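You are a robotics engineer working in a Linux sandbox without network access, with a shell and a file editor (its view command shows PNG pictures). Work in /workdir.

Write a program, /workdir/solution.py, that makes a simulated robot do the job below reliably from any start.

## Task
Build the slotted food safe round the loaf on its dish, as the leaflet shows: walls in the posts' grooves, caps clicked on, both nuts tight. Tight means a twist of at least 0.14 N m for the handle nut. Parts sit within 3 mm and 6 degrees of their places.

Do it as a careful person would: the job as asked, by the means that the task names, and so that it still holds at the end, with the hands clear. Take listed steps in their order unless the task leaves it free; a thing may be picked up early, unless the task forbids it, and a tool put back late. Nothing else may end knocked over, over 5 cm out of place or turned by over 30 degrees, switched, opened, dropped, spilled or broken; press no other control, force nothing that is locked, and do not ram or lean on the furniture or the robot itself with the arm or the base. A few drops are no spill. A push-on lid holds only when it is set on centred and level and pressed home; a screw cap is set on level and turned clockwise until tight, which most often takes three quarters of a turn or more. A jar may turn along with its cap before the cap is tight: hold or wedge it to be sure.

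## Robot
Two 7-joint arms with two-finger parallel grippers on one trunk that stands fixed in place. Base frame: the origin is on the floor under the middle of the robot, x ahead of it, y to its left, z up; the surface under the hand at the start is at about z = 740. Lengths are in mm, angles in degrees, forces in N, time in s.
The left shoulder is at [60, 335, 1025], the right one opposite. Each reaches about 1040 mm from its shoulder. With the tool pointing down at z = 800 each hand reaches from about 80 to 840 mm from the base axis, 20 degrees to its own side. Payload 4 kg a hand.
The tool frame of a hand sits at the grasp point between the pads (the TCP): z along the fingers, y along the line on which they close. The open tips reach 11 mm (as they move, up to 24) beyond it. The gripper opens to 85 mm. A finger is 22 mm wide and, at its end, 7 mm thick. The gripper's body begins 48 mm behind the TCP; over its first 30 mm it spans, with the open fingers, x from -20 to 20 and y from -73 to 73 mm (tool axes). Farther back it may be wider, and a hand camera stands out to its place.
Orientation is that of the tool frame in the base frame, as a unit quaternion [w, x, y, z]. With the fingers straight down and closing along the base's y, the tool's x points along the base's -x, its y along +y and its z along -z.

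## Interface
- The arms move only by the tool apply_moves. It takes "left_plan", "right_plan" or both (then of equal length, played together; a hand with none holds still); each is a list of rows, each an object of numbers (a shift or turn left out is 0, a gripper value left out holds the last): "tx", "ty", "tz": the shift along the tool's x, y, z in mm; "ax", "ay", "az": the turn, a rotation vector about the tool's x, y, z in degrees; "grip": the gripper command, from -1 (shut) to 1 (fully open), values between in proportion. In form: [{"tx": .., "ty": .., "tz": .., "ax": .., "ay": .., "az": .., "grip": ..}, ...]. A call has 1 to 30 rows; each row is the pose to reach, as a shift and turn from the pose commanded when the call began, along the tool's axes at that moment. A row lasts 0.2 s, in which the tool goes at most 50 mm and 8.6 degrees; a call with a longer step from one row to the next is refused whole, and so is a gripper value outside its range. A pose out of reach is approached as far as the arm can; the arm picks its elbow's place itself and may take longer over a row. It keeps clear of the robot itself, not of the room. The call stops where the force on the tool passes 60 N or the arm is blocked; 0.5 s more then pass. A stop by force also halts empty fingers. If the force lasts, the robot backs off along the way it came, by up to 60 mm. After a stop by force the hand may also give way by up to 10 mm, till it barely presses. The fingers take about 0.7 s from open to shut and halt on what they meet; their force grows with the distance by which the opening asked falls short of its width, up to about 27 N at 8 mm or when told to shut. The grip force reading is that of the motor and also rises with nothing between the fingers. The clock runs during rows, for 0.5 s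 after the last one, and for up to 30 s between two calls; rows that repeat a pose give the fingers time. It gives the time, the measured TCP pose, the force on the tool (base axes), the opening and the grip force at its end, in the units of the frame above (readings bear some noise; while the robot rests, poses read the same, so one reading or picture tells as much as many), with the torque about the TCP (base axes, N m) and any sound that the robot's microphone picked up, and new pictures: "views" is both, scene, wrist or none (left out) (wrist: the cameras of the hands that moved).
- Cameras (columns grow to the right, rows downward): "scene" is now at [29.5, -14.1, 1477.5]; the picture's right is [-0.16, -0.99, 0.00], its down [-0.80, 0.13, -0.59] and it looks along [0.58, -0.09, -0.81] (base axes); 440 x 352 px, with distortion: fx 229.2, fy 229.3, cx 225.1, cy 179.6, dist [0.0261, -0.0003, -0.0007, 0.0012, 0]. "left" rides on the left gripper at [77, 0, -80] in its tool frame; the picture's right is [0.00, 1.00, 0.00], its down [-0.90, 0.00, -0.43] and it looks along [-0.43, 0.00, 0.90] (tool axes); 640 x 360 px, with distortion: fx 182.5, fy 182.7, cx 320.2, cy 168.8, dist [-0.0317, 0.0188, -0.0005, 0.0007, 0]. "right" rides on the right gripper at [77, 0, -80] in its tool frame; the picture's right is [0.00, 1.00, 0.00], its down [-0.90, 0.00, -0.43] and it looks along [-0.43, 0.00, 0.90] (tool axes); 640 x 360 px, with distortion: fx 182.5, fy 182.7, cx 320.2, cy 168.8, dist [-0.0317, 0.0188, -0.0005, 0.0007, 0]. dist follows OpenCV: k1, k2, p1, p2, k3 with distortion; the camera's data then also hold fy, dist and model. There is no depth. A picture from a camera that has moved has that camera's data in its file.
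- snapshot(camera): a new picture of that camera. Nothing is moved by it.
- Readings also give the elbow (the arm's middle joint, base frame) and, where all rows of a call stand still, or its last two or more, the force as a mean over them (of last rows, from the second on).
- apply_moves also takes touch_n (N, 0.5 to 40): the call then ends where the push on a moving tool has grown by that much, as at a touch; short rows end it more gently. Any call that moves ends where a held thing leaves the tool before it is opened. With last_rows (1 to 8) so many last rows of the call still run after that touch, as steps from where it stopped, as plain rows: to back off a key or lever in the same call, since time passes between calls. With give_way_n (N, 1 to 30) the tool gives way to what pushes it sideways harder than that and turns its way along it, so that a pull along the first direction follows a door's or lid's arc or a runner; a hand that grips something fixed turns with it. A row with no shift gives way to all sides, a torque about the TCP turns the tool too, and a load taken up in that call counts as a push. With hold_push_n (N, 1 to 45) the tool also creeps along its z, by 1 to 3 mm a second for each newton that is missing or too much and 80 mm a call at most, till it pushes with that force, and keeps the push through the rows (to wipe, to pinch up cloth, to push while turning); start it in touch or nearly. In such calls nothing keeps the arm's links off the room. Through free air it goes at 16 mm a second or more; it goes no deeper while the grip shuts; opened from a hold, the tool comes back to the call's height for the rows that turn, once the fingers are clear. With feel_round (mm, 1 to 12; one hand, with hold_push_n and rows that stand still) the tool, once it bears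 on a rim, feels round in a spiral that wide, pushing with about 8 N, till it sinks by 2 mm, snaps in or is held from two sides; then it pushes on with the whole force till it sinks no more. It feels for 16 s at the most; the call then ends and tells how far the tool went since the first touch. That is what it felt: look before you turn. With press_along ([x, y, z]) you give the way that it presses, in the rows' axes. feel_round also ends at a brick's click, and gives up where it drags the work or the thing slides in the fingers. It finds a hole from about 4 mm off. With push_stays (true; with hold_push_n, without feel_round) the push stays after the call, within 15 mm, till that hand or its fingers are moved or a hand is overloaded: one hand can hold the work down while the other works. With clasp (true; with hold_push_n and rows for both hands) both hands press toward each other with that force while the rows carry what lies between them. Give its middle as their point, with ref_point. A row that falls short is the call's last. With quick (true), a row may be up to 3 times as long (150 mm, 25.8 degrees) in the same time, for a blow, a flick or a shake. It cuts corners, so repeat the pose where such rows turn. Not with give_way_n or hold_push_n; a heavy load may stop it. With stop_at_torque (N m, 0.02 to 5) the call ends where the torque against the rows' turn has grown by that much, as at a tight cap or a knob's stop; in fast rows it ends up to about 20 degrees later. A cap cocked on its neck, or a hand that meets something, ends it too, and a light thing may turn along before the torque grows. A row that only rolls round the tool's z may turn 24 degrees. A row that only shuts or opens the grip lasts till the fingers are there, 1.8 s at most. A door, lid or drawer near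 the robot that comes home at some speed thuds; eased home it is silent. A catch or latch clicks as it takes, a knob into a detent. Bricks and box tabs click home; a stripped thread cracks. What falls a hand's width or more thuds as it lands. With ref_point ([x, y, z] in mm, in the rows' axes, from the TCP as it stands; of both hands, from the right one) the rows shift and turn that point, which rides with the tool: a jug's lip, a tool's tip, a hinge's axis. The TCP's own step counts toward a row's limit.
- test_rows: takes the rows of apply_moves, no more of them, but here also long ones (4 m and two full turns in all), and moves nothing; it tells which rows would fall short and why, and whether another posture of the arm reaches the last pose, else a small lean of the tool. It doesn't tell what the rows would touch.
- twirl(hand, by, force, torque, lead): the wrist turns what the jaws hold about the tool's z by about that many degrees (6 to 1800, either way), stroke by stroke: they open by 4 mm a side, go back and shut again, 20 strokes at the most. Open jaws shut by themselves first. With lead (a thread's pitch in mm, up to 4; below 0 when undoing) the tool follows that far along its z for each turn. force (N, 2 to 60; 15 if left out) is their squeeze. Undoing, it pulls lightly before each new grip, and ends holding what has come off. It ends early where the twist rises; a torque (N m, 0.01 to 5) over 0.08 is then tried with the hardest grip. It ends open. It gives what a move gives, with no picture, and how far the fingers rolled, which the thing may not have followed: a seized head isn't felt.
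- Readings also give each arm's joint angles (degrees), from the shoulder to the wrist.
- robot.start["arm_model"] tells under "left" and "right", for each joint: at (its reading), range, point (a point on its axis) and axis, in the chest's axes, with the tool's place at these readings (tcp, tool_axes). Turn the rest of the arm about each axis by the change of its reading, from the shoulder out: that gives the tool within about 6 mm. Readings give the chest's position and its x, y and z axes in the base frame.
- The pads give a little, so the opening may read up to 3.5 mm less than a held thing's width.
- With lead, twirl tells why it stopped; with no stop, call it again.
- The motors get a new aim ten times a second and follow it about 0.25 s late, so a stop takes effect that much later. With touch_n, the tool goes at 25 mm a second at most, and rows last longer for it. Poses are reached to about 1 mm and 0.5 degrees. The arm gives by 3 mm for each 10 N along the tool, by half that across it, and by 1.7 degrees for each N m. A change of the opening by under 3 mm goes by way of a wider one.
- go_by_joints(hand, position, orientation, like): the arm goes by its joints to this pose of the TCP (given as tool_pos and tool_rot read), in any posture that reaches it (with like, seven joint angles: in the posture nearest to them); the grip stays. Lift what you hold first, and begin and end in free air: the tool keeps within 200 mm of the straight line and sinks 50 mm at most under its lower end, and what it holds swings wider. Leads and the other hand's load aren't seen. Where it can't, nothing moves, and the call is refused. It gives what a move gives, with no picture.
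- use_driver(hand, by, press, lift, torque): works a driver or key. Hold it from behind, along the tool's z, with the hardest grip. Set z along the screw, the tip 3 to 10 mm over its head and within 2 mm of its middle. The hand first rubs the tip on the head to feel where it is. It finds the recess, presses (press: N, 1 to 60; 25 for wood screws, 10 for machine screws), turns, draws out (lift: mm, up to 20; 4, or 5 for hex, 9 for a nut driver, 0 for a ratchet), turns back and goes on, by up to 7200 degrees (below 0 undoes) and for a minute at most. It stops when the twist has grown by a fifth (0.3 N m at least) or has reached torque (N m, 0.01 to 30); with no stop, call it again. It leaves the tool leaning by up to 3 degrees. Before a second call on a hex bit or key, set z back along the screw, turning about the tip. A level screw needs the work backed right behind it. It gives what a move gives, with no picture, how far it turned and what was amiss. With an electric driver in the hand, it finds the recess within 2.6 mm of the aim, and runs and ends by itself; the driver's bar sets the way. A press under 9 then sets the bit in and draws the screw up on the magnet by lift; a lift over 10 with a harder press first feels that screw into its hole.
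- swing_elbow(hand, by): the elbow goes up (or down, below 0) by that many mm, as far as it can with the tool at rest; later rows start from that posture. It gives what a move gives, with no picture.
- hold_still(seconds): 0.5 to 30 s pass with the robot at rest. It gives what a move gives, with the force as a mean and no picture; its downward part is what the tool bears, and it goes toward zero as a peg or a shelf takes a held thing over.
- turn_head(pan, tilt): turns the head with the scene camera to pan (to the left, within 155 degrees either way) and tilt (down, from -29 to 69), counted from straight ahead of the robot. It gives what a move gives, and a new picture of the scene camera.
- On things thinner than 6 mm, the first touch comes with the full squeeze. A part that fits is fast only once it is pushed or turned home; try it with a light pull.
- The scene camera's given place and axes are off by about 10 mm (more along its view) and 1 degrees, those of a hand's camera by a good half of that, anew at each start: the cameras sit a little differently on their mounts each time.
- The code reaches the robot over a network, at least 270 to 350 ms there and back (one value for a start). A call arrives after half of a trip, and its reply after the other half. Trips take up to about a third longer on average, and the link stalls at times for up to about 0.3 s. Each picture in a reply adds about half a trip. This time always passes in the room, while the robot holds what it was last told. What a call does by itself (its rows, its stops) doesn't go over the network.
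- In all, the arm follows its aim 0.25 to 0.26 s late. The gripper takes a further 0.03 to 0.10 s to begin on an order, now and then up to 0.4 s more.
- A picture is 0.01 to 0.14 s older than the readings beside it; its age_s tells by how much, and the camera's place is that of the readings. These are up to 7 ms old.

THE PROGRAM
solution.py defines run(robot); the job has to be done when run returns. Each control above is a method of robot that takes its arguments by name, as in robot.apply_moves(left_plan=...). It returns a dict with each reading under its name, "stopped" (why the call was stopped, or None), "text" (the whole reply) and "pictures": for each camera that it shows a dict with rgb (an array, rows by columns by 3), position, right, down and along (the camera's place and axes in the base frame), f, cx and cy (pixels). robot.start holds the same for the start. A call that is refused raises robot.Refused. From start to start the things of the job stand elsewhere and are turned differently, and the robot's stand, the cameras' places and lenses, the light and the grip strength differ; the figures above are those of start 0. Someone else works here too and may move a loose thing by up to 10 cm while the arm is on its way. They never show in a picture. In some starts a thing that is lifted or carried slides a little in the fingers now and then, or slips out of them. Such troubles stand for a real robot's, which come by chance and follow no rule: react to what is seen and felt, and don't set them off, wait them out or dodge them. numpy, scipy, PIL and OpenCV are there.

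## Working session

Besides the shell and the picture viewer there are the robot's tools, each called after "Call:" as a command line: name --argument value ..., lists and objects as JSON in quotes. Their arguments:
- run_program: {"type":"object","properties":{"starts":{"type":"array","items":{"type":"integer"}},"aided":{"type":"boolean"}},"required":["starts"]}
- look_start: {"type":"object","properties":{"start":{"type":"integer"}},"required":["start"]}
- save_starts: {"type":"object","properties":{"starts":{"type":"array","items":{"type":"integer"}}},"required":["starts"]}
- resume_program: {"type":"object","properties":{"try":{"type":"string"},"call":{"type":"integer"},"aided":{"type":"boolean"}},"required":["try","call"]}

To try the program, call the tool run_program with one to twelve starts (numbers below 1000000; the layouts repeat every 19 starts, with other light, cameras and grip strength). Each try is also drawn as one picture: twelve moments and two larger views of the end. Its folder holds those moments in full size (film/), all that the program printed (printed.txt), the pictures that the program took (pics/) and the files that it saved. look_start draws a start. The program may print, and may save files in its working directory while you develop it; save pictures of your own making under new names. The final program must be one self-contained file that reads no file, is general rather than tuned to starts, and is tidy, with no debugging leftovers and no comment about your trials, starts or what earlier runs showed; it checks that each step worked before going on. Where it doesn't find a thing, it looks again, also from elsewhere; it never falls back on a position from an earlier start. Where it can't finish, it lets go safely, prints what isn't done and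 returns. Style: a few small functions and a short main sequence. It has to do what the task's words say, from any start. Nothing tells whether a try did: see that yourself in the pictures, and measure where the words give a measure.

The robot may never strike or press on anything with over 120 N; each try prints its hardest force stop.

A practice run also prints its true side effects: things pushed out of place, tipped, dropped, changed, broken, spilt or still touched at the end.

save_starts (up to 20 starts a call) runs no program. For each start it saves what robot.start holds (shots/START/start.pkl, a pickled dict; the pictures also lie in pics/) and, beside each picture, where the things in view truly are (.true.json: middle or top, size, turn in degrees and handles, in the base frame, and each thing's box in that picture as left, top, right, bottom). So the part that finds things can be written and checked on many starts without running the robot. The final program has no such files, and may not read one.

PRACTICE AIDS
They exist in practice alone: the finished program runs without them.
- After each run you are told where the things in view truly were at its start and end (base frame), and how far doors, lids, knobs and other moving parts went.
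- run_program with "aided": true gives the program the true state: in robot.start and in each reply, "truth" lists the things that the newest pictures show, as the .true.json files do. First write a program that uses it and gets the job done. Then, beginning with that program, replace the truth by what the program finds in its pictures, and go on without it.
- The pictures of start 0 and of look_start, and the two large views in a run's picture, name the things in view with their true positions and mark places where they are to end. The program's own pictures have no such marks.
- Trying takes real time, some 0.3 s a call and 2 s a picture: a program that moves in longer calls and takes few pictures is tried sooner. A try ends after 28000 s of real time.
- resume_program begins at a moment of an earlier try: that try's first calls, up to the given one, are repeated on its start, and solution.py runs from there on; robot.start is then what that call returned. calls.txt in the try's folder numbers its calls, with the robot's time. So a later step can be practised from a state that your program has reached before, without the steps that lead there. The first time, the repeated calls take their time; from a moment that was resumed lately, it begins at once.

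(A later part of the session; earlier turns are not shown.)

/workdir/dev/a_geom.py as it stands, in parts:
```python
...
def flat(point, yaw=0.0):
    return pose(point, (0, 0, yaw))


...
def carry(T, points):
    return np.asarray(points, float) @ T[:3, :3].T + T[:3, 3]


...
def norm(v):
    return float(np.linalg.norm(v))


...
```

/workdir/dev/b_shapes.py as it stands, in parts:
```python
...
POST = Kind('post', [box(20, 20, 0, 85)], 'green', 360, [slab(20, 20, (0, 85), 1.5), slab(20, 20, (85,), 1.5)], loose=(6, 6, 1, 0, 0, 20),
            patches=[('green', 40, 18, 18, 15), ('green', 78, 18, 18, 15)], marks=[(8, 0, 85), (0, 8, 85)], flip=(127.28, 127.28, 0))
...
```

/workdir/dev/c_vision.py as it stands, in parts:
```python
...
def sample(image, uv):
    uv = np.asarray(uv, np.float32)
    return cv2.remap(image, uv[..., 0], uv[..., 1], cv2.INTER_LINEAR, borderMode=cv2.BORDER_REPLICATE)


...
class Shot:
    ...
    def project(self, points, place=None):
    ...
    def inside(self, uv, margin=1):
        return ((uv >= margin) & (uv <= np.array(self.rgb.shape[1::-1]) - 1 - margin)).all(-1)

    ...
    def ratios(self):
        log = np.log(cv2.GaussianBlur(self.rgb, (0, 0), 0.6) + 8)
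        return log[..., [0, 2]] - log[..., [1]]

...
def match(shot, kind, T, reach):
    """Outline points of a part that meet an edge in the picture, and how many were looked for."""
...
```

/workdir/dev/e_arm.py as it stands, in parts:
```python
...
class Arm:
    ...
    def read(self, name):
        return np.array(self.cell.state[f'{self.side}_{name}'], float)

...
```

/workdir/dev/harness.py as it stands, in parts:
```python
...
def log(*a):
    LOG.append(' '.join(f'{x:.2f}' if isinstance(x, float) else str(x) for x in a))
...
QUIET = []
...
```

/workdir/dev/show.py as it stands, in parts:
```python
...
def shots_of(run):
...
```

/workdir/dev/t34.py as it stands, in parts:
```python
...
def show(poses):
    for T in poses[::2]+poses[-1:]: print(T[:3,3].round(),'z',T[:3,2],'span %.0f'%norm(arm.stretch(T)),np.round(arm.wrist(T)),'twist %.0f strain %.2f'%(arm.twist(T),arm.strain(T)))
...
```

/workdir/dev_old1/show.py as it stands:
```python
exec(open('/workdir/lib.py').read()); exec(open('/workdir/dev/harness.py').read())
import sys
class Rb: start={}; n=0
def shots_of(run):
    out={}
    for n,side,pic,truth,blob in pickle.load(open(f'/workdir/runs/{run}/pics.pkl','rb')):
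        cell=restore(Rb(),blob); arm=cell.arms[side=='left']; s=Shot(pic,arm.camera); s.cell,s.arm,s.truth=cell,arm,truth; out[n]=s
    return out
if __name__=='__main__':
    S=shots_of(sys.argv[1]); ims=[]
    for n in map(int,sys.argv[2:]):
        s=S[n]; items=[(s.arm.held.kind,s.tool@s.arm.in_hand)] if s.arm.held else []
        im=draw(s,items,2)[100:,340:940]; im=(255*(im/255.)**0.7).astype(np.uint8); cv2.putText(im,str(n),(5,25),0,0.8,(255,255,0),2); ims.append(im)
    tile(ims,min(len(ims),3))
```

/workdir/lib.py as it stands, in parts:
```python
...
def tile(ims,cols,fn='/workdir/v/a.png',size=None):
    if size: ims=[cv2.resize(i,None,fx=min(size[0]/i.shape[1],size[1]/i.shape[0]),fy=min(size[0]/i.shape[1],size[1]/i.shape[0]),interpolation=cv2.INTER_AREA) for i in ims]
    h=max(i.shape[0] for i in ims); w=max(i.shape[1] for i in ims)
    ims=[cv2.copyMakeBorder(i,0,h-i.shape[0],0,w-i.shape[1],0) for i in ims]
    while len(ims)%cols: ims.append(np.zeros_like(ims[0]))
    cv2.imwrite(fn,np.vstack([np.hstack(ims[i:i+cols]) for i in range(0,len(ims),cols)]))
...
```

```bash
cd /workdir && cat dev/e_arm.py dev/a_geom.py
```

```text
# ---------------------------------------------------------------- the arms

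UPPER, FORE, WRIST, FAR, NEAR = 420.8, 314.3, 309.0, 722.0, 265.0
HIGH = 1030.0


@cache
def hand_points(opening):
    """Points on the skin of the hand, its camera and the wrist, in the tool frame."""
    return np.vstack([block(low, high, 8 if high[2] > -15 else 13) for low, high in hand(opening).boxes]
                     + [block((50, -25, -110), (105, 25, -62), 13)] + [ring(46, -z, corners=12) for z in range(75, 360, 25)])


def line(a, b, step=45.0, turn=8.0):
    """Poses from a to b, one a row."""
    rest = turn_of(inv(a) @ b)
    rows = int(max(1, np.ceil(norm(b[:3, 3] - a[:3, 3]) / step), np.ceil(norm(rest) / turn)))
    return [moved(a @ pose(turn=rest * f), (b - a)[:3, 3] * f) for f in np.arange(1, rows + 1) / rows]


def thinned(poses, step, turn):
    """As few of the poses as keep each row within these limits."""
    kept = poses[:1]
    for T, after in zip(poses[1:], poses[2:]):
        ahead = as_row(inv(kept[-1]) @ after)
        if norm(ahead[:3]) > step or norm(ahead[3:]) > turn:
            kept.append(T)
    return kept + poses[-1:]


class Arm:
    def __init__(self, cell, side):
        start = cell.robot.start
        self.cell, self.side, self.sign = cell, side, 1 if side == 'left' else -1
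        self.shoulder = np.add(start['chest position'], start['arm_model'][side]['point'][1])
        self.home = pointing_down((330, 600 * self.sign, HIGH), 100 * self.sign)
        self.camera, self.bias = Camera(), np.zeros(3)
        self.aim = self.tool        # the pose last commanded, which the tool misses anew with each move
        self.held, self.in_hand, self.width, self.clicked = None, None, 0.0, False

    def read(self, name):
        return np.array(self.cell.state[f'{self.side}_{name}'], float)

    @property
    def tool(self):
        T = pose(self.read('tool_pos') + self.bias)
        T[:3, :3] = Rotation.from_quat(np.roll(self.read('tool_rot'), -1)).as_matrix()
        return T

    @property
    def opening(self):
        return float(self.read('opening'))

    @property
    def parked(self):
        return gap(self.tool, self.home) < 30

    def stretch(self, T):
        """From the shoulder to the wrist."""
        return T[..., :3, 3] - WRIST * T[..., :3, 2] - self.shoulder

    def wrist(self, T):
        """With the elbow up: how far the wrist is swivelled and bent, and its roll, which cannot pass 0."""
        v, y, z = self.stretch(T), T[..., :3, 1], T[..., :3, 2]
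        span, side = np.linalg.norm(v, axis=-1, keepdims=True), np.cross(UP, v)
        side /= np.linalg.norm(side, axis=-1, keepdims=True)
        dip = np.arccos(np.clip((FORE ** 2 + span ** 2 - UPPER ** 2) / (2 * FORE * span), -1, 1))
        forearm = v * np.cos(dip) + np.cross(side, v) * np.sin(dip)
        axis = np.cross(forearm, z)
        return between(axis, side), between(forearm, z), np.degrees(np.arctan2((np.cross(y, axis) * z).sum(-1), (axis * y).sum(-1))) % 360

    def twist(self, T):
        """The tool's yaw, counted so that it runs without a jump over the range of the last joint."""
        v = self.stretch(T)
        return np.degrees(np.arctan2(v[..., 1], v[..., 0])) + self.wrist(T)[2]

    def strain(self, T):
        """0 for an easy pose, 1 at the limit of what the arm can do."""
        span, (swivel, bend, roll) = np.linalg.norm(self.stretch(T), axis=-1), self.wrist(T)
        return np.maximum(0, 1 + np.max([(span - FAR) / 70, (NEAR - span) / 50, (swivel - 85) / 30, (bend - 110) / 10, (25 - bend) / 20,
                                         (abs(roll - 180) - 158) / 25], 0))

    def within_reach(self, T):
        """The pose, shifted level toward or away from the shoulder as far as needed."""
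        v = self.stretch(T)
        low, high = np.sqrt(np.maximum(np.square([NEAR, FAR]) - v[2] ** 2, 0))
        return moved(T, np.r_[v[:2] * (np.clip(norm(v[:2]), low, high) / norm(v[:2]) - 1), 0])

    def rows(self, steps, opening=None, **options):
        """One call, with its rows given as steps in the tool frame, and an opening for all or for each. Tells whether it was stopped."""
        rows = np.array([as_row(T) for T in steps])
        table = rows if opening is None else np.c_[rows, np.clip(np.broadcast_to(opening, len(rows)) / 42.6 - 1, -1, 1)]
        plan = [dict(zip(('tx', 'ty', 'tz', 'ax', 'ay', 'az', 'grip'), row)) for row in table.tolist()]
        self.cell.state = self.cell.robot.apply_moves(**{f'{self.side}_plan': plan}, **options)
        short = self.reckon(rows, 'hold_push_n' in options)
        self.clicked = 'snap' in str(self.cell.state.get('heard')) or self.clicked
        if self.held and (self.opening < max(self.width - 2.5, 1) or 'left the tool' in str(self.cell.state['stopped'])):
            part, self.held = self.held, None
            self.cell.lose(part, self.tool[:3, 3])
            raise Trouble(f'the {part.kind.name} slipped out of the fingers')
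        return bool(self.cell.state['stopped']) or short

    def reckon(self, rows, pushed):
        """Works out which pose is commanded after a call. Tells whether the arm fell short."""
        way = np.linspace(np.r_[np.zeros((1, 6)), rows[:-1]], rows, 50).reshape(-1, 6)
        misses = np.linalg.norm(way - as_row(inv(self.aim) @ self.tool), axis=1)
        last = misses.argmin() if self.cell.state['stopped'] and not pushed else -1
        self.aim = self.aim @ pose(way[last, :3], way[last, 3:])
        if pushed:
            self.aim = moved(self.aim, (self.tool - self.aim)[:3, 3])
        elif misses[last] > 9 or 'now the measured one' in str(self.cell.state['stopped']):
            self.aim = self.tool
        return misses[last] > 9 and not pushed

    def jaws(self, opening):
        self.rows([np.eye(4)], opening)

    def follow(self, poses, opening=None, **options):
        """Goes through poses of the base frame. Tells whether it was stopped."""
        while poses:
            steps = list(itertools.takewhile(lambda T: norm(turn_of(T)) < 165, inv(self.aim) @ np.array(poses[:30])))
            lead = line(np.eye(4), steps[0], 49)[:-1]
            steps = (lead + steps)[:30]
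            poses = poses[len(steps) - len(lead):]
            if self.rows(steps, opening, **options):
                return True
        return False

    def go(self, goal, step=20.0, opening=None, **options):
        """Goes straight to the goal. Tells whether it was stopped."""
        return self.follow(line(self.aim, goal, step), opening, **options)

    def back_off(self, distance, opening):
        """Opens the fingers and draws them away."""
        self.follow([self.aim] + line(self.aim, withdrawn(self.aim, distance), 15), opening)

    def look(self):
        shot = Shot(self.cell.robot.snapshot(camera=self.side)['pictures'][self.side], self.camera)
        shift = 0.2 * (shot.tool - self.tool)[:3, 3]
        self.bias, self.aim = self.bias + shift, moved(self.aim, shift)
        if self.held:
            self.held.at = shot.tool @ self.in_hand
        shot.things = [Part(part.kind, part.at, part.fitted) for part in self.cell.parts] + [Part(hand(round(self.opening)), shot.tool)]
        return shot

    def skin(self, opening):
        """Points on the hand and on what it holds, in the tool frame."""
        points = hand_points(round(opening))
        return np.r_[points, carry(self.in_hand, self.held.kind.skin)] if self.held else points

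    def sweep(self, a, b):
        """Poses from a to b, on which the tool keeps toward the upright and the wrist does not roll past its stop."""
        f = np.linspace(0, 1, 120)[:, None]
        z = a[:3, 2] + (b - a)[:3, 2] * f - UP * 2 * f * (1 - f) * norm((b - a)[:3, 2])
        y = np.cross(z, (1, 0, 0))
        y, z = (v / np.linalg.norm(v, axis=1, keepdims=True) for v in (y, z))
        poses = np.tile(np.eye(4), (len(f), 1, 1))
        poses[:, :3] = np.stack([np.cross(y, z), y, z, a[:3, 3] + (b - a)[:3, 3] * f], -1)
        rolls = self.wrist(poses)[2] - np.linspace(self.wrist(a)[2], self.wrist(b)[2], len(f))
        return [T @ pose(turn=(0, 0, roll)) for T, roll in zip(poses, rolls)]

    def route(self, goal, opening, turn):
        """Up, across and down to the goal, as low as leaves room all the way across."""
        start, skin, best = self.aim, self.skin(max(opening or 0, self.opening)), None
        sweep = self.sweep(start, goal)
        checks, rows = thinned(sweep, 15, 8), thinned(sweep, 42, turn - 0.5)
        ends = min(self.cell.room([T], skin) for T in (start, goal))

        def aloft(poses):
            lifted = [raised(T, height - T[2, 3]) for T in poses]
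            return [T if np.allclose(T, start) or np.allclose(T, goal) else self.within_reach(T) for T in lifted]

        for height in max(start[2, 3], goal[2, 3]) + np.arange(0, 300, 20):
            across = aloft(checks)
            a, b = across[0], across[-1]
            room = min(self.cell.room(across, skin), self.cell.room(line(start, a, 15) + line(b, goal, 15), skin) + 30 - ends)
            if best is None or room > best[0] + 1:
                best = room, [start] + aloft(rows) + [b, goal, goal]
            if room >= 25:
                break
        return [T for a, b in zip(best[1], best[1][1:]) for T in line(a, b, 48, turn)]

    def is_at(self, goal, within):
        return norm(as_row(inv(self.tool) @ goal)) < within

    def proceed(self, goal, opening=None):
        """Goes by the route, an empty hand turning faster. Tells whether it got there."""
        return not self.follow(self.route(goal, opening, 8 if self.held else 15), opening, quick=not self.held) and self.is_at(goal, 8)

    def travel(self, goal, opening=None):
        self.cell.other(self).park()
        if self.is_at(goal, 4) and abs(self.opening - (opening or self.opening)) < 2:
            return
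        if not self.proceed(goal, opening) and (self.cell.state['stopped'] or not self.unwind(goal).proceed(goal, opening)):
            raise Trouble(f'the {self.side} hand did not get through: {self.cell.state["stopped"]}')

    def lookouts(self, hover, opening):
        """Upright poses at about that place to look down from: the most alike first, then others well apart in their twist."""
        poses = []
        for turn in range(0, 360, 20):
            T = self.within_reach(pointing_down(hover[:3, 3], yaw_of(hover) + turn))
            while self.wrist(T)[1] < 26 or self.cell.room([T], hand_points(round(opening))) < 15:
                T = self.within_reach(raised(T, 15))
            poses.append(T)
        aim = 0.9 * self.twist(hover) + 0.1 * self.twist(self.tool)
        chosen, limit = [], max(1, self.strain(np.array(poses)).min()) + 0.01
        for T in sorted(poses, key=lambda T: abs(self.twist(T) - aim)):
            if self.strain(T) < limit and all(abs(self.twist(T) - self.twist(other)) > 70 for other in chosen):
                chosen.append(T)
        return chosen

    def look_from(self, T, opening):
        self.travel(T, opening)
        return self.look()

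    def park(self):
        if not self.parked:
            self.proceed(self.home) or self.unwind(self.home)

    def by_joints(self, goal, like):
        """Goes to the goal by the joints, in the posture nearest to those angles, if it can."""
        with contextlib.suppress(self.cell.robot.Refused):
            self.cell.state = self.cell.robot.go_by_joints(hand=self.side, position=(goal[:3, 3] - self.bias).tolist(), like=like,
                                                           orientation=np.roll(Rotation.from_matrix(goal[:3, :3]).as_quat(), 1).tolist())
            self.aim = goal

    def settle(self):
        """In free air, before fine work: makes sure that the reckoning has not drifted."""
        if norm(as_row(inv(self.aim) @ self.tool) * (1, 1, 1, 3, 3, 3)) > 1.8:
            self.by_joints(self.aim, self.read('joint angles').tolist())

    def unwind(self, goal):
        """Rises, and goes by the joints to high above the goal, into the posture with the elbow up."""
        height = HIGH + (self.held.kind.size[2] if self.held else 0)
        if self.aim[2, 3] < height - 30:
            self.go(self.within_reach(raised(self.aim, height - self.aim[2, 3])), 45)
        over = self.within_reach(raised(goal, max(height - goal[2, 3], 0)))
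        bearing = np.degrees(np.arctan2(*self.stretch(over)[1::-1]))
        self.by_joints(over, [-self.sign * bearing, 15, -10, 90, 0, 70, self.sign * (180 - self.wrist(over)[2])])
        return self

"""Builds the slotted food safe round the loaf, in the order of the leaflet."""
import contextlib
import itertools
from dataclasses import dataclass, replace
from functools import cache, cached_property

import cv2
import numpy as np
from scipy.optimize import least_squares, linear_sum_assignment
from scipy.spatial.distance import cdist
from scipy.spatial.transform import Rotation

UP = np.array([0.0, 0.0, 1.0])


class Trouble(Exception):
    """A step did not work out."""


# ---------------------------------------------------------------- poses (4 x 4 matrices; mm and degrees)

def pose(shift=(0, 0, 0), turn=(0, 0, 0)):
    T = np.eye(4)
    T[:3, :3] = Rotation.from_rotvec(np.radians(np.asarray(turn, float))).as_matrix()
    T[:3, 3] = shift
    return T


def flat(point, yaw=0.0):
    return pose(point, (0, 0, yaw))


def inv(T):
    return np.linalg.inv(T)


def carry(T, points):
    return np.asarray(points, float) @ T[:3, :3].T + T[:3, 3]


def turn_of(T):
    return np.degrees(Rotation.from_matrix(T[:3, :3]).as_rotvec())


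def as_row(T):
    return np.r_[T[:3, 3], turn_of(T)]


def yaw_of(T):
    return float(np.degrees(np.arctan2(T[1, 0], T[0, 0])))


def tilt_of(T):
    return between(T[:3, 2], UP)


def wrap(angle, period=360.0):
    return (angle + period / 2) % period - period / 2


def norm(v):
    return float(np.linalg.norm(v))


def between(a, b):
    return np.degrees(np.arctan2(np.linalg.norm(np.cross(a, b), axis=-1), (a * b).sum(-1)))


def gap(A, B):
    """Level distance between two poses."""
    return norm((A - B)[:2, 3])


def moved(T, shift):
    return pose(shift) @ T


def raised(T, height):
    return moved(T, height * UP)


def withdrawn(T, distance):
    """The tool pose, moved as steeply upward as it can go with something between the open fingers."""
    way = UP - T[:3, 1] * T[2, 1]
    return moved(T, way / norm(way) * distance)


def turned(T, turn, point):
    """The pose, turned about a point by a rotation vector of the base frame."""
    return pose(point, turn) @ moved(T, -np.asarray(point, float))


def pointing_down(point, yaw=0.0, lean=0.0):
    """Tool pose; at yaw 0 the camera is on the robot's side, and a lean above 0 lowers it."""
    return flat(point, yaw) @ pose(turn=(0, 180 - lean, 0))
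```

```bash
cd /workdir && cat > dev/t51.py <<'EOF'
exec(open('/workdir/dev/show.py').read().split("if __name__")[0])
QUIET.append(1); ims=[]
def darks(shots,T):
    turns, dark = [T @ flat((0, 0, 0), yaw) for yaw in (0, 90, 180, 270)], np.zeros(4)
    for shot in shots:
        pits = cv2.morphologyEx(np.log(shot.rgb[..., 1] + 20), cv2.MORPH_BLACKHAT, np.ones((9, 9)))
        uv = np.array([shot.project(carry(turn, POST.marks)) for turn in turns])
        if shot.inside(uv).all():
            dark += sample(pits, uv).mean(1)
    return dark
for f in sorted(glob.glob('/workdir/runs/03[2-9]*/log.txt')+glob.glob('/workdir/runs/04*/log.txt')):
    run=f.split('/')[-2]; txt=open(f).read()
    if 'SIGHT post' not in txt: continue
    S=shots_of(run)
    looks=[]; mode=None; out=[]
    for l in txt.split('\n'):
        if l.startswith('SIGHT'): looks=[]; mode='sight' if 'post' in l else None
        if l.startswith('TAKE'): mode=None
        m=re.match(r'#(\d+) look',l)
        if m: looks.append(int(m[1]))
        m=re.match(r'\s+fit post share (\S+) \d+ .* at \[(.*)\] yaw (\S+)',l)
        if m and mode=='sight':
            T=flat(np.array(m[2].split(),float),float(m[3])); shots=[S[n] for n in looks]
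            d=darks(shots,T); out.append(f'{looks[-1]}:{d.round(2)}{"" if d.argmax()==0 else " <<<<"}'); mode=None
            s=shots[-1]; u=s.project(carry(T,(0,0,85))).astype(int); ims.append(cv2.resize(s.rgb[max(0,u[1]-15):u[1]+15,u[0]-15:u[0]+15],None,fx=4,fy=4,interpolation=cv2.INTER_CUBIC).clip(0,255).astype(np.uint8))
    print(run,*out)
tile(ims[-48:],12,size=(120,120))
EOF
OMP_NUM_THREADS=1 python3 dev/t51.py
```

```text
032_start135 69:[0.9  0.43 0.04 0.51] 81:[0.56 0.28 0.06 0.34] 93:[0.46 0.32 0.07 0.2 ] 105:[0.68 0.48 0.07 0.27] 162:[0.71 0.74 0.28 0.24] <<<< 250:[0.36 0.38 0.04 0.03] <<<< 315:[0.08 0.14 0.11 0.05] <<<< 331:[0.21 0.01 0.01 0.21] <<<<
033_start154 123:[0.44 0.3  0.01 0.16] 135:[0.58 0.31 0.06 0.33] 148:[0.54 0.29 0.02 0.26] 163:[0.43 0.22 0.01 0.22]
034_start137 67:[0.34 0.25 0.03 0.12] 80:[0.54 0.24 0.03 0.33] 93:[0.85 0.42 0.08 0.51] 106:[0.62 0.41 0.08 0.28]
035_start138 71:[0.13 0.14 0.07 0.06] <<<< 87:[0.56 0.3  0.06 0.32] 100:[0.25 0.   0.01 0.26] <<<< 113:[0.91 0.57 0.02 0.35]
036_start150 73:[0.59 0.27 0.02 0.33] 85:[0.56 0.21 0.06 0.41] 98:[0.38 0.24 0.08 0.21] 112:[0.18 0.18 0.05 0.05] <<<<
037_start139 72:[0.4  0.18 0.02 0.25] 84:[0.52 0.52 0.17 0.17] 97:[0.67 0.35 0.   0.32] 110:[0.44 0.34 0.   0.1 ]
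038_start136 71:[0.72 0.32 0.04 0.43] 84:[0.51 0.24 0.   0.27] 98:[0.6  0.59 0.15 0.15] 111:[0.57 0.37 0.11 0.32]
038_start170 73:[0.88 0.39 0.03 0.52] 86:[1.11 0.63 0.   0.48] 99:[0.44 0.23 0.01 0.22] 114:[0.76 0.38 0.03 0.41]
040_start133 72:[0.8  0.27 0.01 0.53] 87:[0.61 0.15 0.   0.47] 101:[0.6  0.18 0.01 0.43] 114:[0.37 0.36 0.02 0.04]
040_start134 74:[0.74 0.23 0.03 0.53] 86:[0.7  0.38 0.   0.32] 100:[0.72 0.71 0.16 0.17] 115:[0.43 0.31 0.11 0.24]
040_start142 74:[0.69 0.26 0.02 0.45] 86:[0.42 0.16 0.01 0.27] 101:[0.27 0.09 0.03 0.21] 116:[0.45 0.03 0.03 0.45]
040_start144 70:[1.28 0.67 0.06 0.66] 84:[0.77 0.43 0.   0.34] 98:[0.67 0.67 0.17 0.17] <<<< 113:[0.43 0.38 0.15 0.2 ]
041_start140 73:[0.69 0.22 0.03 0.51] 88:[0.67 0.36 0.   0.32] 101:[0.36 0.36 0.07 0.07] 115:[0.46 0.03 0.01 0.44]
041_start141 82:[0.23 0.04 0.12 0.31] <<<< 95:[0.79 0.77 0.12 0.14] 108:[0.6  0.31 0.01 0.3 ] 121:[0.17 0.17 0.01 0.01]
041_start143 72:[0.84 0.35 0.04 0.54] 87:[0.57 0.24 0.02 0.35] 101:[0.83 0.81 0.04 0.07] 115:[0.61 0.44 0.16 0.33]
041_start145 74:[0.61 0.19 0.04 0.46] 86:[0.83 0.63 0.   0.21] 98:[0.75 0.53 0.03 0.26] 111:[0.54 0.4  0.01 0.15]
041_start146 98:[0.62 0.25 0.03 0.39] 111:[0.57 0.28 0.01 0.3 ] 124:[0.67 0.67 0.15 0.15] 137:[0.41 0.28 0.08 0.21]
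041_start147 77:[0.73 0.28 0.03 0.48] 89:[0.37 0.2  0.02 0.18] 102:[0.68 0.67 0.17 0.17] 117:[0.37 0.29 0.11 0.2 ]
041_start148 75:[0.86 0.37 0.06 0.55] 88:[0.59 0.3  0.   0.29] 101:[0.5  0.5  0.   0.01] 115:[0.64 0.34 0.05 0.35]
041_start149 81:[0.76 0.3  0.06 0.52] 96:[0.35 0.15 0.02 0.21] 110:[0.69 0.69 0.13 0.13] <<<< 125:[0.53 0.34 0.08 0.26]
```

View /workdir/v/a.png

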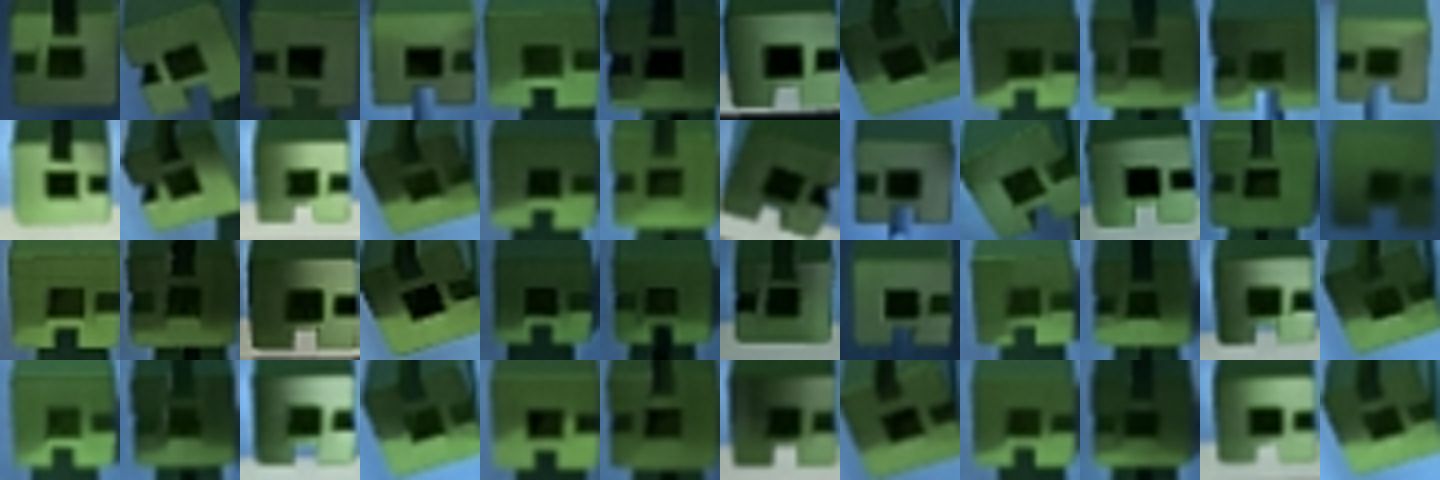

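```bash
cd /workdir && cat > dev/t52.py <<'EOF'
exec(open('/workdir/dev/show.py').read().split("if __name__")[0])
QUIET.append(1); ims=[]
def pits_of(shot,mode):
    a=cv2.morphologyEx(np.log(shot.rgb[..., 1] + 20), cv2.MORPH_BLACKHAT, np.ones((9, 9)))
    if mode==0: return a
    b=cv2.morphologyEx(np.log(shot.rgb[..., 2] + 20), cv2.MORPH_TOPHAT, np.ones((9, 9)))
    c=cv2.morphologyEx(shot.ratios[...,1], cv2.MORPH_TOPHAT, np.ones((9, 9)))
    return np.maximum(a,b) if mode==1 else np.maximum(a,c)
def darks(shots,T,mode):
    turns, dark = [T @ flat((0, 0, 0), yaw) for yaw in (0, 90, 180, 270)], np.zeros(4)
    for shot in shots:
        uv = np.array([shot.project(carry(turn, POST.marks)) for turn in turns])
        if shot.inside(uv).all():
            if mode<3: dark += sample(pits_of(shot,mode), uv).mean(1)
            else:
                L=np.log(shot.rgb+20)
                m=sample(L,uv); fl=[sample(L,np.array([shot.project(carry(turn,[(7.5,s*5,85),(s*5,7.5,85)])) for turn in turns])) for s in (-1,1)]
                if mode==3: dark+=np.min([np.linalg.norm(m-f,axis=-1) for f in fl],0).mean(1)
                else: dark+=np.linalg.norm(m-np.clip(m,np.minimum(*fl),np.maximum(*fl)),axis=-1).mean(1)
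    return dark
CASES=[]
for f in sorted(glob.glob('/workdir/runs/03[2-9]*/log.txt')+glob.glob('/workdir/runs/04*/log.txt')):
    run=f.split('/')[-2]; txt=open(f).read()
    if 'SIGHT post' not in txt: continue
    S=shots_of(run)
    looks=[]; mode=None; last=None
    for l in txt.split('\n'):
        if l.startswith('SIGHT'): looks=[]; mode='sight' if 'post' in l else None
        if l.startswith('TAKE'): mode=None; post='post' in l
        if l.startswith('HEIGHT') and post: mode='inspect'; looks=[]
        m=re.match(r'#(\d+) look',l)
        if m: looks.append(int(m[1]))
        m=re.match(r'\s+fit post share (\S+) \d+ .* at \[(.*)\] yaw (\S+)',l)
        if m and mode:
            T=flat(np.array(m[2].split(),float),float(m[3])); shots=[S[n] for n in looks]
            if mode=='sight' or not shots[-1].arm.held: CASES.append((run,mode,looks[-1],T,shots,float(m[1])))
            mode=None
for want in ('sight','inspect'):
  for run,mode,n,T,shots,share in CASES:
    if mode!=want: continue
    ds=[darks(shots,T,k) for k in range(5)]
    mg=[(d[0]-d[1:].max()) for d in ds]
    if min(mg[1:])<0.1: print(run,mode,n,share,np.round(mg,2),ds[4].round(2))
    if mode=='inspect':
        s=shots[-1]; u=s.project(carry(T,(0,0,85))).astype(int); ims.append(cv2.resize(s.rgb[max(0,u[1]-15):u[1]+15,u[0]-15:u[0]+15],None,fx=4,fy=4,interpolation=cv2.INTER_CUBIC).clip(0,255).astype(np.uint8))
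print(len(CASES))
tile(ims[-48:],12,size=(120,120))
EOF
OMP_NUM_THREADS=1 python3 dev/t52.py
```

```text
032_start135 sight 93 0.84 [0.14 0.06 0.1  0.3  0.3 ] [0.72 0.37 0.06 0.41]
032_start135 sight 162 0.46 [-0.04 -0.04 -0.04 -0.13 -0.15] [0.18 0.33 0.32 0.17]
032_start135 sight 250 0.39 [-0.02  0.1   0.03  0.11  0.2 ] [0.49 0.29 0.01 0.2 ]
032_start135 sight 315 0.0 [-0.06  0.04 -0.06 -0.11  0.06] [0.25 0.15 0.09 0.2 ]
032_start135 sight 331 0.64 [-0.    0.03  0.01  0.02  0.05] [0.15 0.05 0.   0.1 ]
034_start137 sight 67 0.89 [0.09 0.07 0.09 0.18 0.18] [0.63 0.45 0.02 0.2 ]
035_start138 sight 71 0.72 [-0.01  0.06 -0.08  0.24  0.26] [1.03 0.3  0.04 0.77]
035_start138 sight 100 0.71 [-0.01  0.17 -0.05  0.43  0.45] [0.98 0.45 0.   0.53]
036_start150 sight 85 0.88 [0.16 0.12 0.14 0.07 0.16] [0.83 0.17 0.01 0.67]
036_start150 sight 112 0.76 [-0.    0.13  0.04  0.25  0.28] [1.   0.28 0.01 0.73]
037_start139 sight 84 0.75 [ 0.   -0.18 -0.02 -0.03  0.2 ] [1.21 1.   0.01 0.21]
037_start139 sight 110 0.92 [ 0.1  -0.08  0.05  0.21  0.22] [0.93 0.71 0.01 0.23]
038_start136 sight 84 0.88 [ 0.24 -0.19  0.18  0.35  0.38] [0.83 0.41 0.03 0.45]
038_start136 sight 98 0.8 [ 0.01 -0.27 -0.05  0.05  0.23] [1.44 1.22 0.   0.23]
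038_start170 sight 99 0.94 [ 0.21 -0.18  0.14  0.3   0.33] [0.7  0.36 0.   0.33]
040_start133 sight 72 0.95 [0.26 0.05 0.19 0.61 0.62] [1.58 0.62 0.01 0.96]
040_start133 sight 87 0.79 [ 0.15 -0.01  0.08  0.27  0.27] [0.94 0.29 0.03 0.67]
040_start133 sight 101 0.86 [0.17 0.04 0.12 0.32 0.32] [1.05 0.34 0.02 0.73]
040_start133 sight 114 0.93 [ 0.02 -0.08 -0.02  0.28  0.29] [0.96 0.68 0.   0.29]
040_start134 sight 86 0.74 [ 0.32 -0.04  0.28  0.47  0.47] [1.04 0.56 0.05 0.53]
040_start134 sight 100 0.74 [0.01 0.05 0.05 0.2  0.27] [1.53 1.27 0.02 0.29]
040_start134 sight 115 0.63 [0.12 0.07 0.12 0.14 0.34] [0.74 0.35 0.01 0.4 ]
040_start142 sight 86 0.8 [ 0.16 -0.19  0.13  0.25  0.28] [0.71 0.28 0.   0.43]
040_start142 sight 101 0.83 [0.06 0.03 0.02 0.28 0.29] [0.6 0.3 0.  0.3]
040_start142 sight 116 0.71 [ 0.   -0.1  -0.06  0.28  0.32] [1.2  0.32 0.   0.89]
040_start144 sight 84 0.62 [0.34 0.25 0.33 0.07 0.24] [0.82 0.25 0.01 0.57]
040_start144 sight 98 0.88 [-0.   -0.3  -0.05  0.08  0.22] [1.59 1.37 0.02 0.24]
040_start144 sight 113 0.66 [0.05 0.05 0.05 0.18 0.32] [0.7  0.37 0.01 0.34]
041_start140 sight 88 0.78 [ 0.31 -0.01  0.25  0.51  0.51] [1.15 0.64 0.06 0.56]
041_start140 sight 101 0.68 [ 0.    0.28 -0.05  0.57  0.57] [1.22 0.65 0.04 0.61]
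041_start140 sight 115 0.68 [ 0.02 -0.16 -0.06  0.19  0.14] [1.06 0.17 0.03 0.92]
041_start141 sight 82 0.71 [-0.09  0.03 -0.01 -0.19 -0.19] [0.67 0.05 0.24 0.86]
041_start141 sight 95 0.86 [ 0.02 -0.25 -0.04  0.22  0.24] [1.66 1.42 0.   0.24]
041_start141 sight 108 0.92 [ 0.29 -0.05  0.2   0.41  0.41] [0.88 0.47 0.02 0.43]
041_start141 sight 121 0.86 [ 0.    0.07 -0.01  0.16  0.27] [0.71 0.27 0.   0.44]
041_start143 sight 87 0.85 [ 0.22 -0.2   0.22  0.33  0.33] [0.87 0.34 0.02 0.55]
041_start143 sight 101 0.86 [0.03 0.04 0.   0.03 0.3 ] [1.78 1.48 0.   0.3 ]
041_start145 sight 74 0.92 [0.15 0.1  0.14 0.3  0.31] [0.99 0.31 0.   0.68]
041_start145 sight 86 0.87 [0.2  0.06 0.18 0.25 0.33] [1.36 1.04 0.01 0.34]
041_start145 sight 111 0.92 [ 0.14 -0.1   0.06  0.26  0.26] [1.12 0.85 0.01 0.27]
041_start146 sight 111 0.82 [ 0.27 -0.34  0.13  0.38  0.44] [0.91 0.44 0.   0.48]
041_start146 sight 124 0.87 [ 0.   -0.37 -0.07  0.05  0.17] [1.54 1.37 0.04 0.22]
041_start147 sight 89 0.82 [ 0.16 -0.29  0.05  0.15  0.2 ] [0.48 0.2  0.   0.28]
041_start147 sight 102 0.79 [ 0.01 -0.36 -0.08 -0.07  0.11] [1.48 1.37 0.02 0.13]
041_start147 sight 117 0.68 [0.08 0.08 0.08 0.09 0.28] [0.63 0.28 0.   0.35]
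041_start148 sight 88 0.85 [0.29 0.05 0.24 0.41 0.43] [0.9  0.47 0.   0.43]
041_start148 sight 101 0.84 [ 0.    0.12 -0.    0.05  0.39] [1.4  1.01 0.01 0.39]
041_start149 sight 96 0.74 [ 0.14 -0.34  0.06  0.29  0.33] [0.69 0.33 0.   0.36]
041_start149 sight 110 0.88 [-0.   -0.29 -0.04  0.06  0.22] [1.65 1.42 0.   0.23]
032_start135 inspect 79 0.8 [0.08 0.09 0.09 0.18 0.18] [0.67 0.5  0.05 0.23]
032_start135 inspect 91 0.92 [ 0.19  0.    0.08 -0.21 -0.2 ] [0.54 0.74 0.56 0.36]
032_start135 inspect 103 0.95 [ 0.07  0.04  0.06 -0.    0.08] [0.65 0.23 0.15 0.57]
033_start154 inspect 133 0.4 [-0.01  0.09  0.08  0.18  0.2 ] [0.67 0.23 0.03 0.47]
033_start154 inspect 146 0.89 [ 0.12  0.07  0.12 -0.15 -0.15] [0.56 0.71 0.67 0.52]
033_start154 inspect 161 0.81 [ 0.17  0.1   0.17 -0.    0.  ] [0.68 0.44 0.44 0.67]
033_start154 inspect 176 0.77 [0.11 0.11 0.11 0.01 0.05] [0.67 0.49 0.44 0.62]
034_start137 inspect 78 0.66 [ 0.16  0.12  0.16 -0.08 -0.08] [0.67 0.75 0.46 0.38]
034_start137 inspect 120 0.85 [ 0.26  0.1   0.26 -0.47 -0.47] [0.62 0.3  0.77 1.09]
035_start138 inspect 85 0.71 [-0.02  0.06  0.03  0.33  0.35] [0.73 0.38 0.03 0.39]
035_start138 inspect 98 0.86 [0.15 0.12 0.13 0.09 0.26] [0.62 0.36 0.07 0.34]
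035_start138 inspect 111 0.89 [-0.02  0.02  0.05  0.15  0.17] [0.5  0.25 0.08 0.33]
036_start150 inspect 83 0.95 [0.08 0.08 0.08 0.18 0.16] [0.65 0.49 0.06 0.22]
036_start150 inspect 96 0.94 [ 0.1  -0.06  0.1  -0.26 -0.26] [0.4  0.66 0.62 0.35]
036_start150 inspect 109 0.92 [0.2  0.17 0.15 0.08 0.19] [0.77 0.34 0.15 0.58]
036_start150 inspect 126 0.55 [-0.01 -0.01  0.01  0.17  0.25] [1.7  1.45 0.   0.25]
037_start139 inspect 82 0.66 [0.2  0.03 0.2  0.1  0.1 ] [1.   0.9  0.56 0.66]
037_start139 inspect 95 0.39 [-0.09 -0.01 -0.05 -0.29 -0.32] [1.05 0.03 0.35 1.36]
037_start139 inspect 121 0.67 [-0.01  0.23  0.06  0.3   0.38] [1.23 0.85 0.   0.38]
038_start136 inspect 109 0.83 [-0.01  0.05  0.05  0.22  0.24] [0.79 0.54 0.02 0.26]
038_start170 inspect 84 0.83 [-0.02 -0.02 -0.02  0.19  0.  ] [0.64 0.64 0.13 0.13]
038_start170 inspect 97 0.88 [-0.05 -0.04  0.02  0.11  0.15] [0.42 0.2  0.06 0.27]
038_start170 inspect 126 0.88 [0.18 0.17 0.14 0.05 0.2 ] [0.58 0.28 0.08 0.38]
040_start133 inspect 85 0.92 [ 0.36 -0.    0.31  0.18  0.18] [1.48 1.3  0.74 0.92]
040_start133 inspect 99 0.65 [-0.    0.25  0.09  0.61  0.64] [1.32 0.69 0.02 0.66]
040_start133 inspect 112 0.71 [-0.01  0.13  0.09  0.15  0.3 ] [0.73 0.43 0.02 0.32]
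040_start133 inspect 126 0.63 [ 0.    0.13  0.01 -0.11  0.24] [1.44 1.2  0.   0.24]
040_start134 inspect 84 0.91 [0.07 0.06 0.08 0.21 0.21] [0.57 0.36 0.06 0.28]
040_start134 inspect 113 0.95 [-0.01  0.06  0.04  0.28  0.28] [0.71 0.43 0.05 0.33]
040_start142 inspect 84 0.96 [ 0.    0.    0.02 -0.05 -0.04] [0.23 0.07 0.11 0.27]
040_start142 inspect 99 0.9 [0.21 0.16 0.21 0.1  0.1 ] [0.77 0.67 0.34 0.43]
040_start142 inspect 113 0.82 [-0.    0.09  0.08  0.15  0.28] [0.57 0.28 0.   0.29]
040_start144 inspect 111 0.84 [-0.    0.03  0.04  0.22  0.3 ] [0.95 0.65 0.03 0.33]
041_start140 inspect 99 0.86 [0.21 0.18 0.21 0.02 0.05] [0.84 0.79 0.48 0.53]
041_start140 inspect 112 0.82 [0.   0.16 0.05 0.34 0.35] [0.85 0.36 0.01 0.5 ]
041_start140 inspect 126 0.81 [-0.    0.25  0.08  0.27  0.38] [1.16 0.38 0.   0.78]
041_start141 inspect 93 0.94 [ 0.   -0.37 -0.12 -0.66 -0.68] [0.36 0.   0.68 1.04]
041_start141 inspect 118 0.85 [ 0.27 -0.06  0.17 -0.15 -0.14] [0.91 1.05 0.6  0.47]
041_start141 inspect 133 0.63 [ 0.    0.02  0.06 -0.11  0.24] [1.6  1.36 0.   0.24]
041_start143 inspect 85 0.95 [0.03 0.09 0.09 0.22 0.24] [0.52 0.28 0.03 0.26]
041_start143 inspect 113 0.83 [-0.03  0.08  0.02  0.27  0.3 ] [0.94 0.64 0.01 0.31]
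041_start145 inspect 96 0.42 [-0.02  0.08 -0.01 -0.21 -0.21] [1.53 0.23 0.43 1.73]
041_start145 inspect 122 0.68 [ 0.02  0.18  0.05 -0.14  0.1 ] [0.99 0.89 0.   0.1 ]
041_start146 inspect 135 0.89 [-0.01  0.1   0.07  0.31  0.31] [0.71 0.4  0.05 0.36]
041_start147 inspect 115 0.79 [-0.01  0.15  0.07  0.34  0.41] [1.1  0.69 0.   0.41]
041_start148 inspect 99 0.93 [ 0.24  0.08  0.17 -0.17 -0.17] [0.88 1.05 0.4  0.23]
041_start148 inspect 113 0.78 [-0.01  0.09  0.04  0.4   0.41] [0.97 0.56 0.05 0.46]
041_start149 inspect 123 0.85 [0.   0.07 0.01 0.33 0.38] [0.93 0.55 0.05 0.43]
041_start149 inspect 138 0.87 [0.25 0.09 0.2  0.04 0.04] [0.98 0.4  0.35 0.94]
163
```

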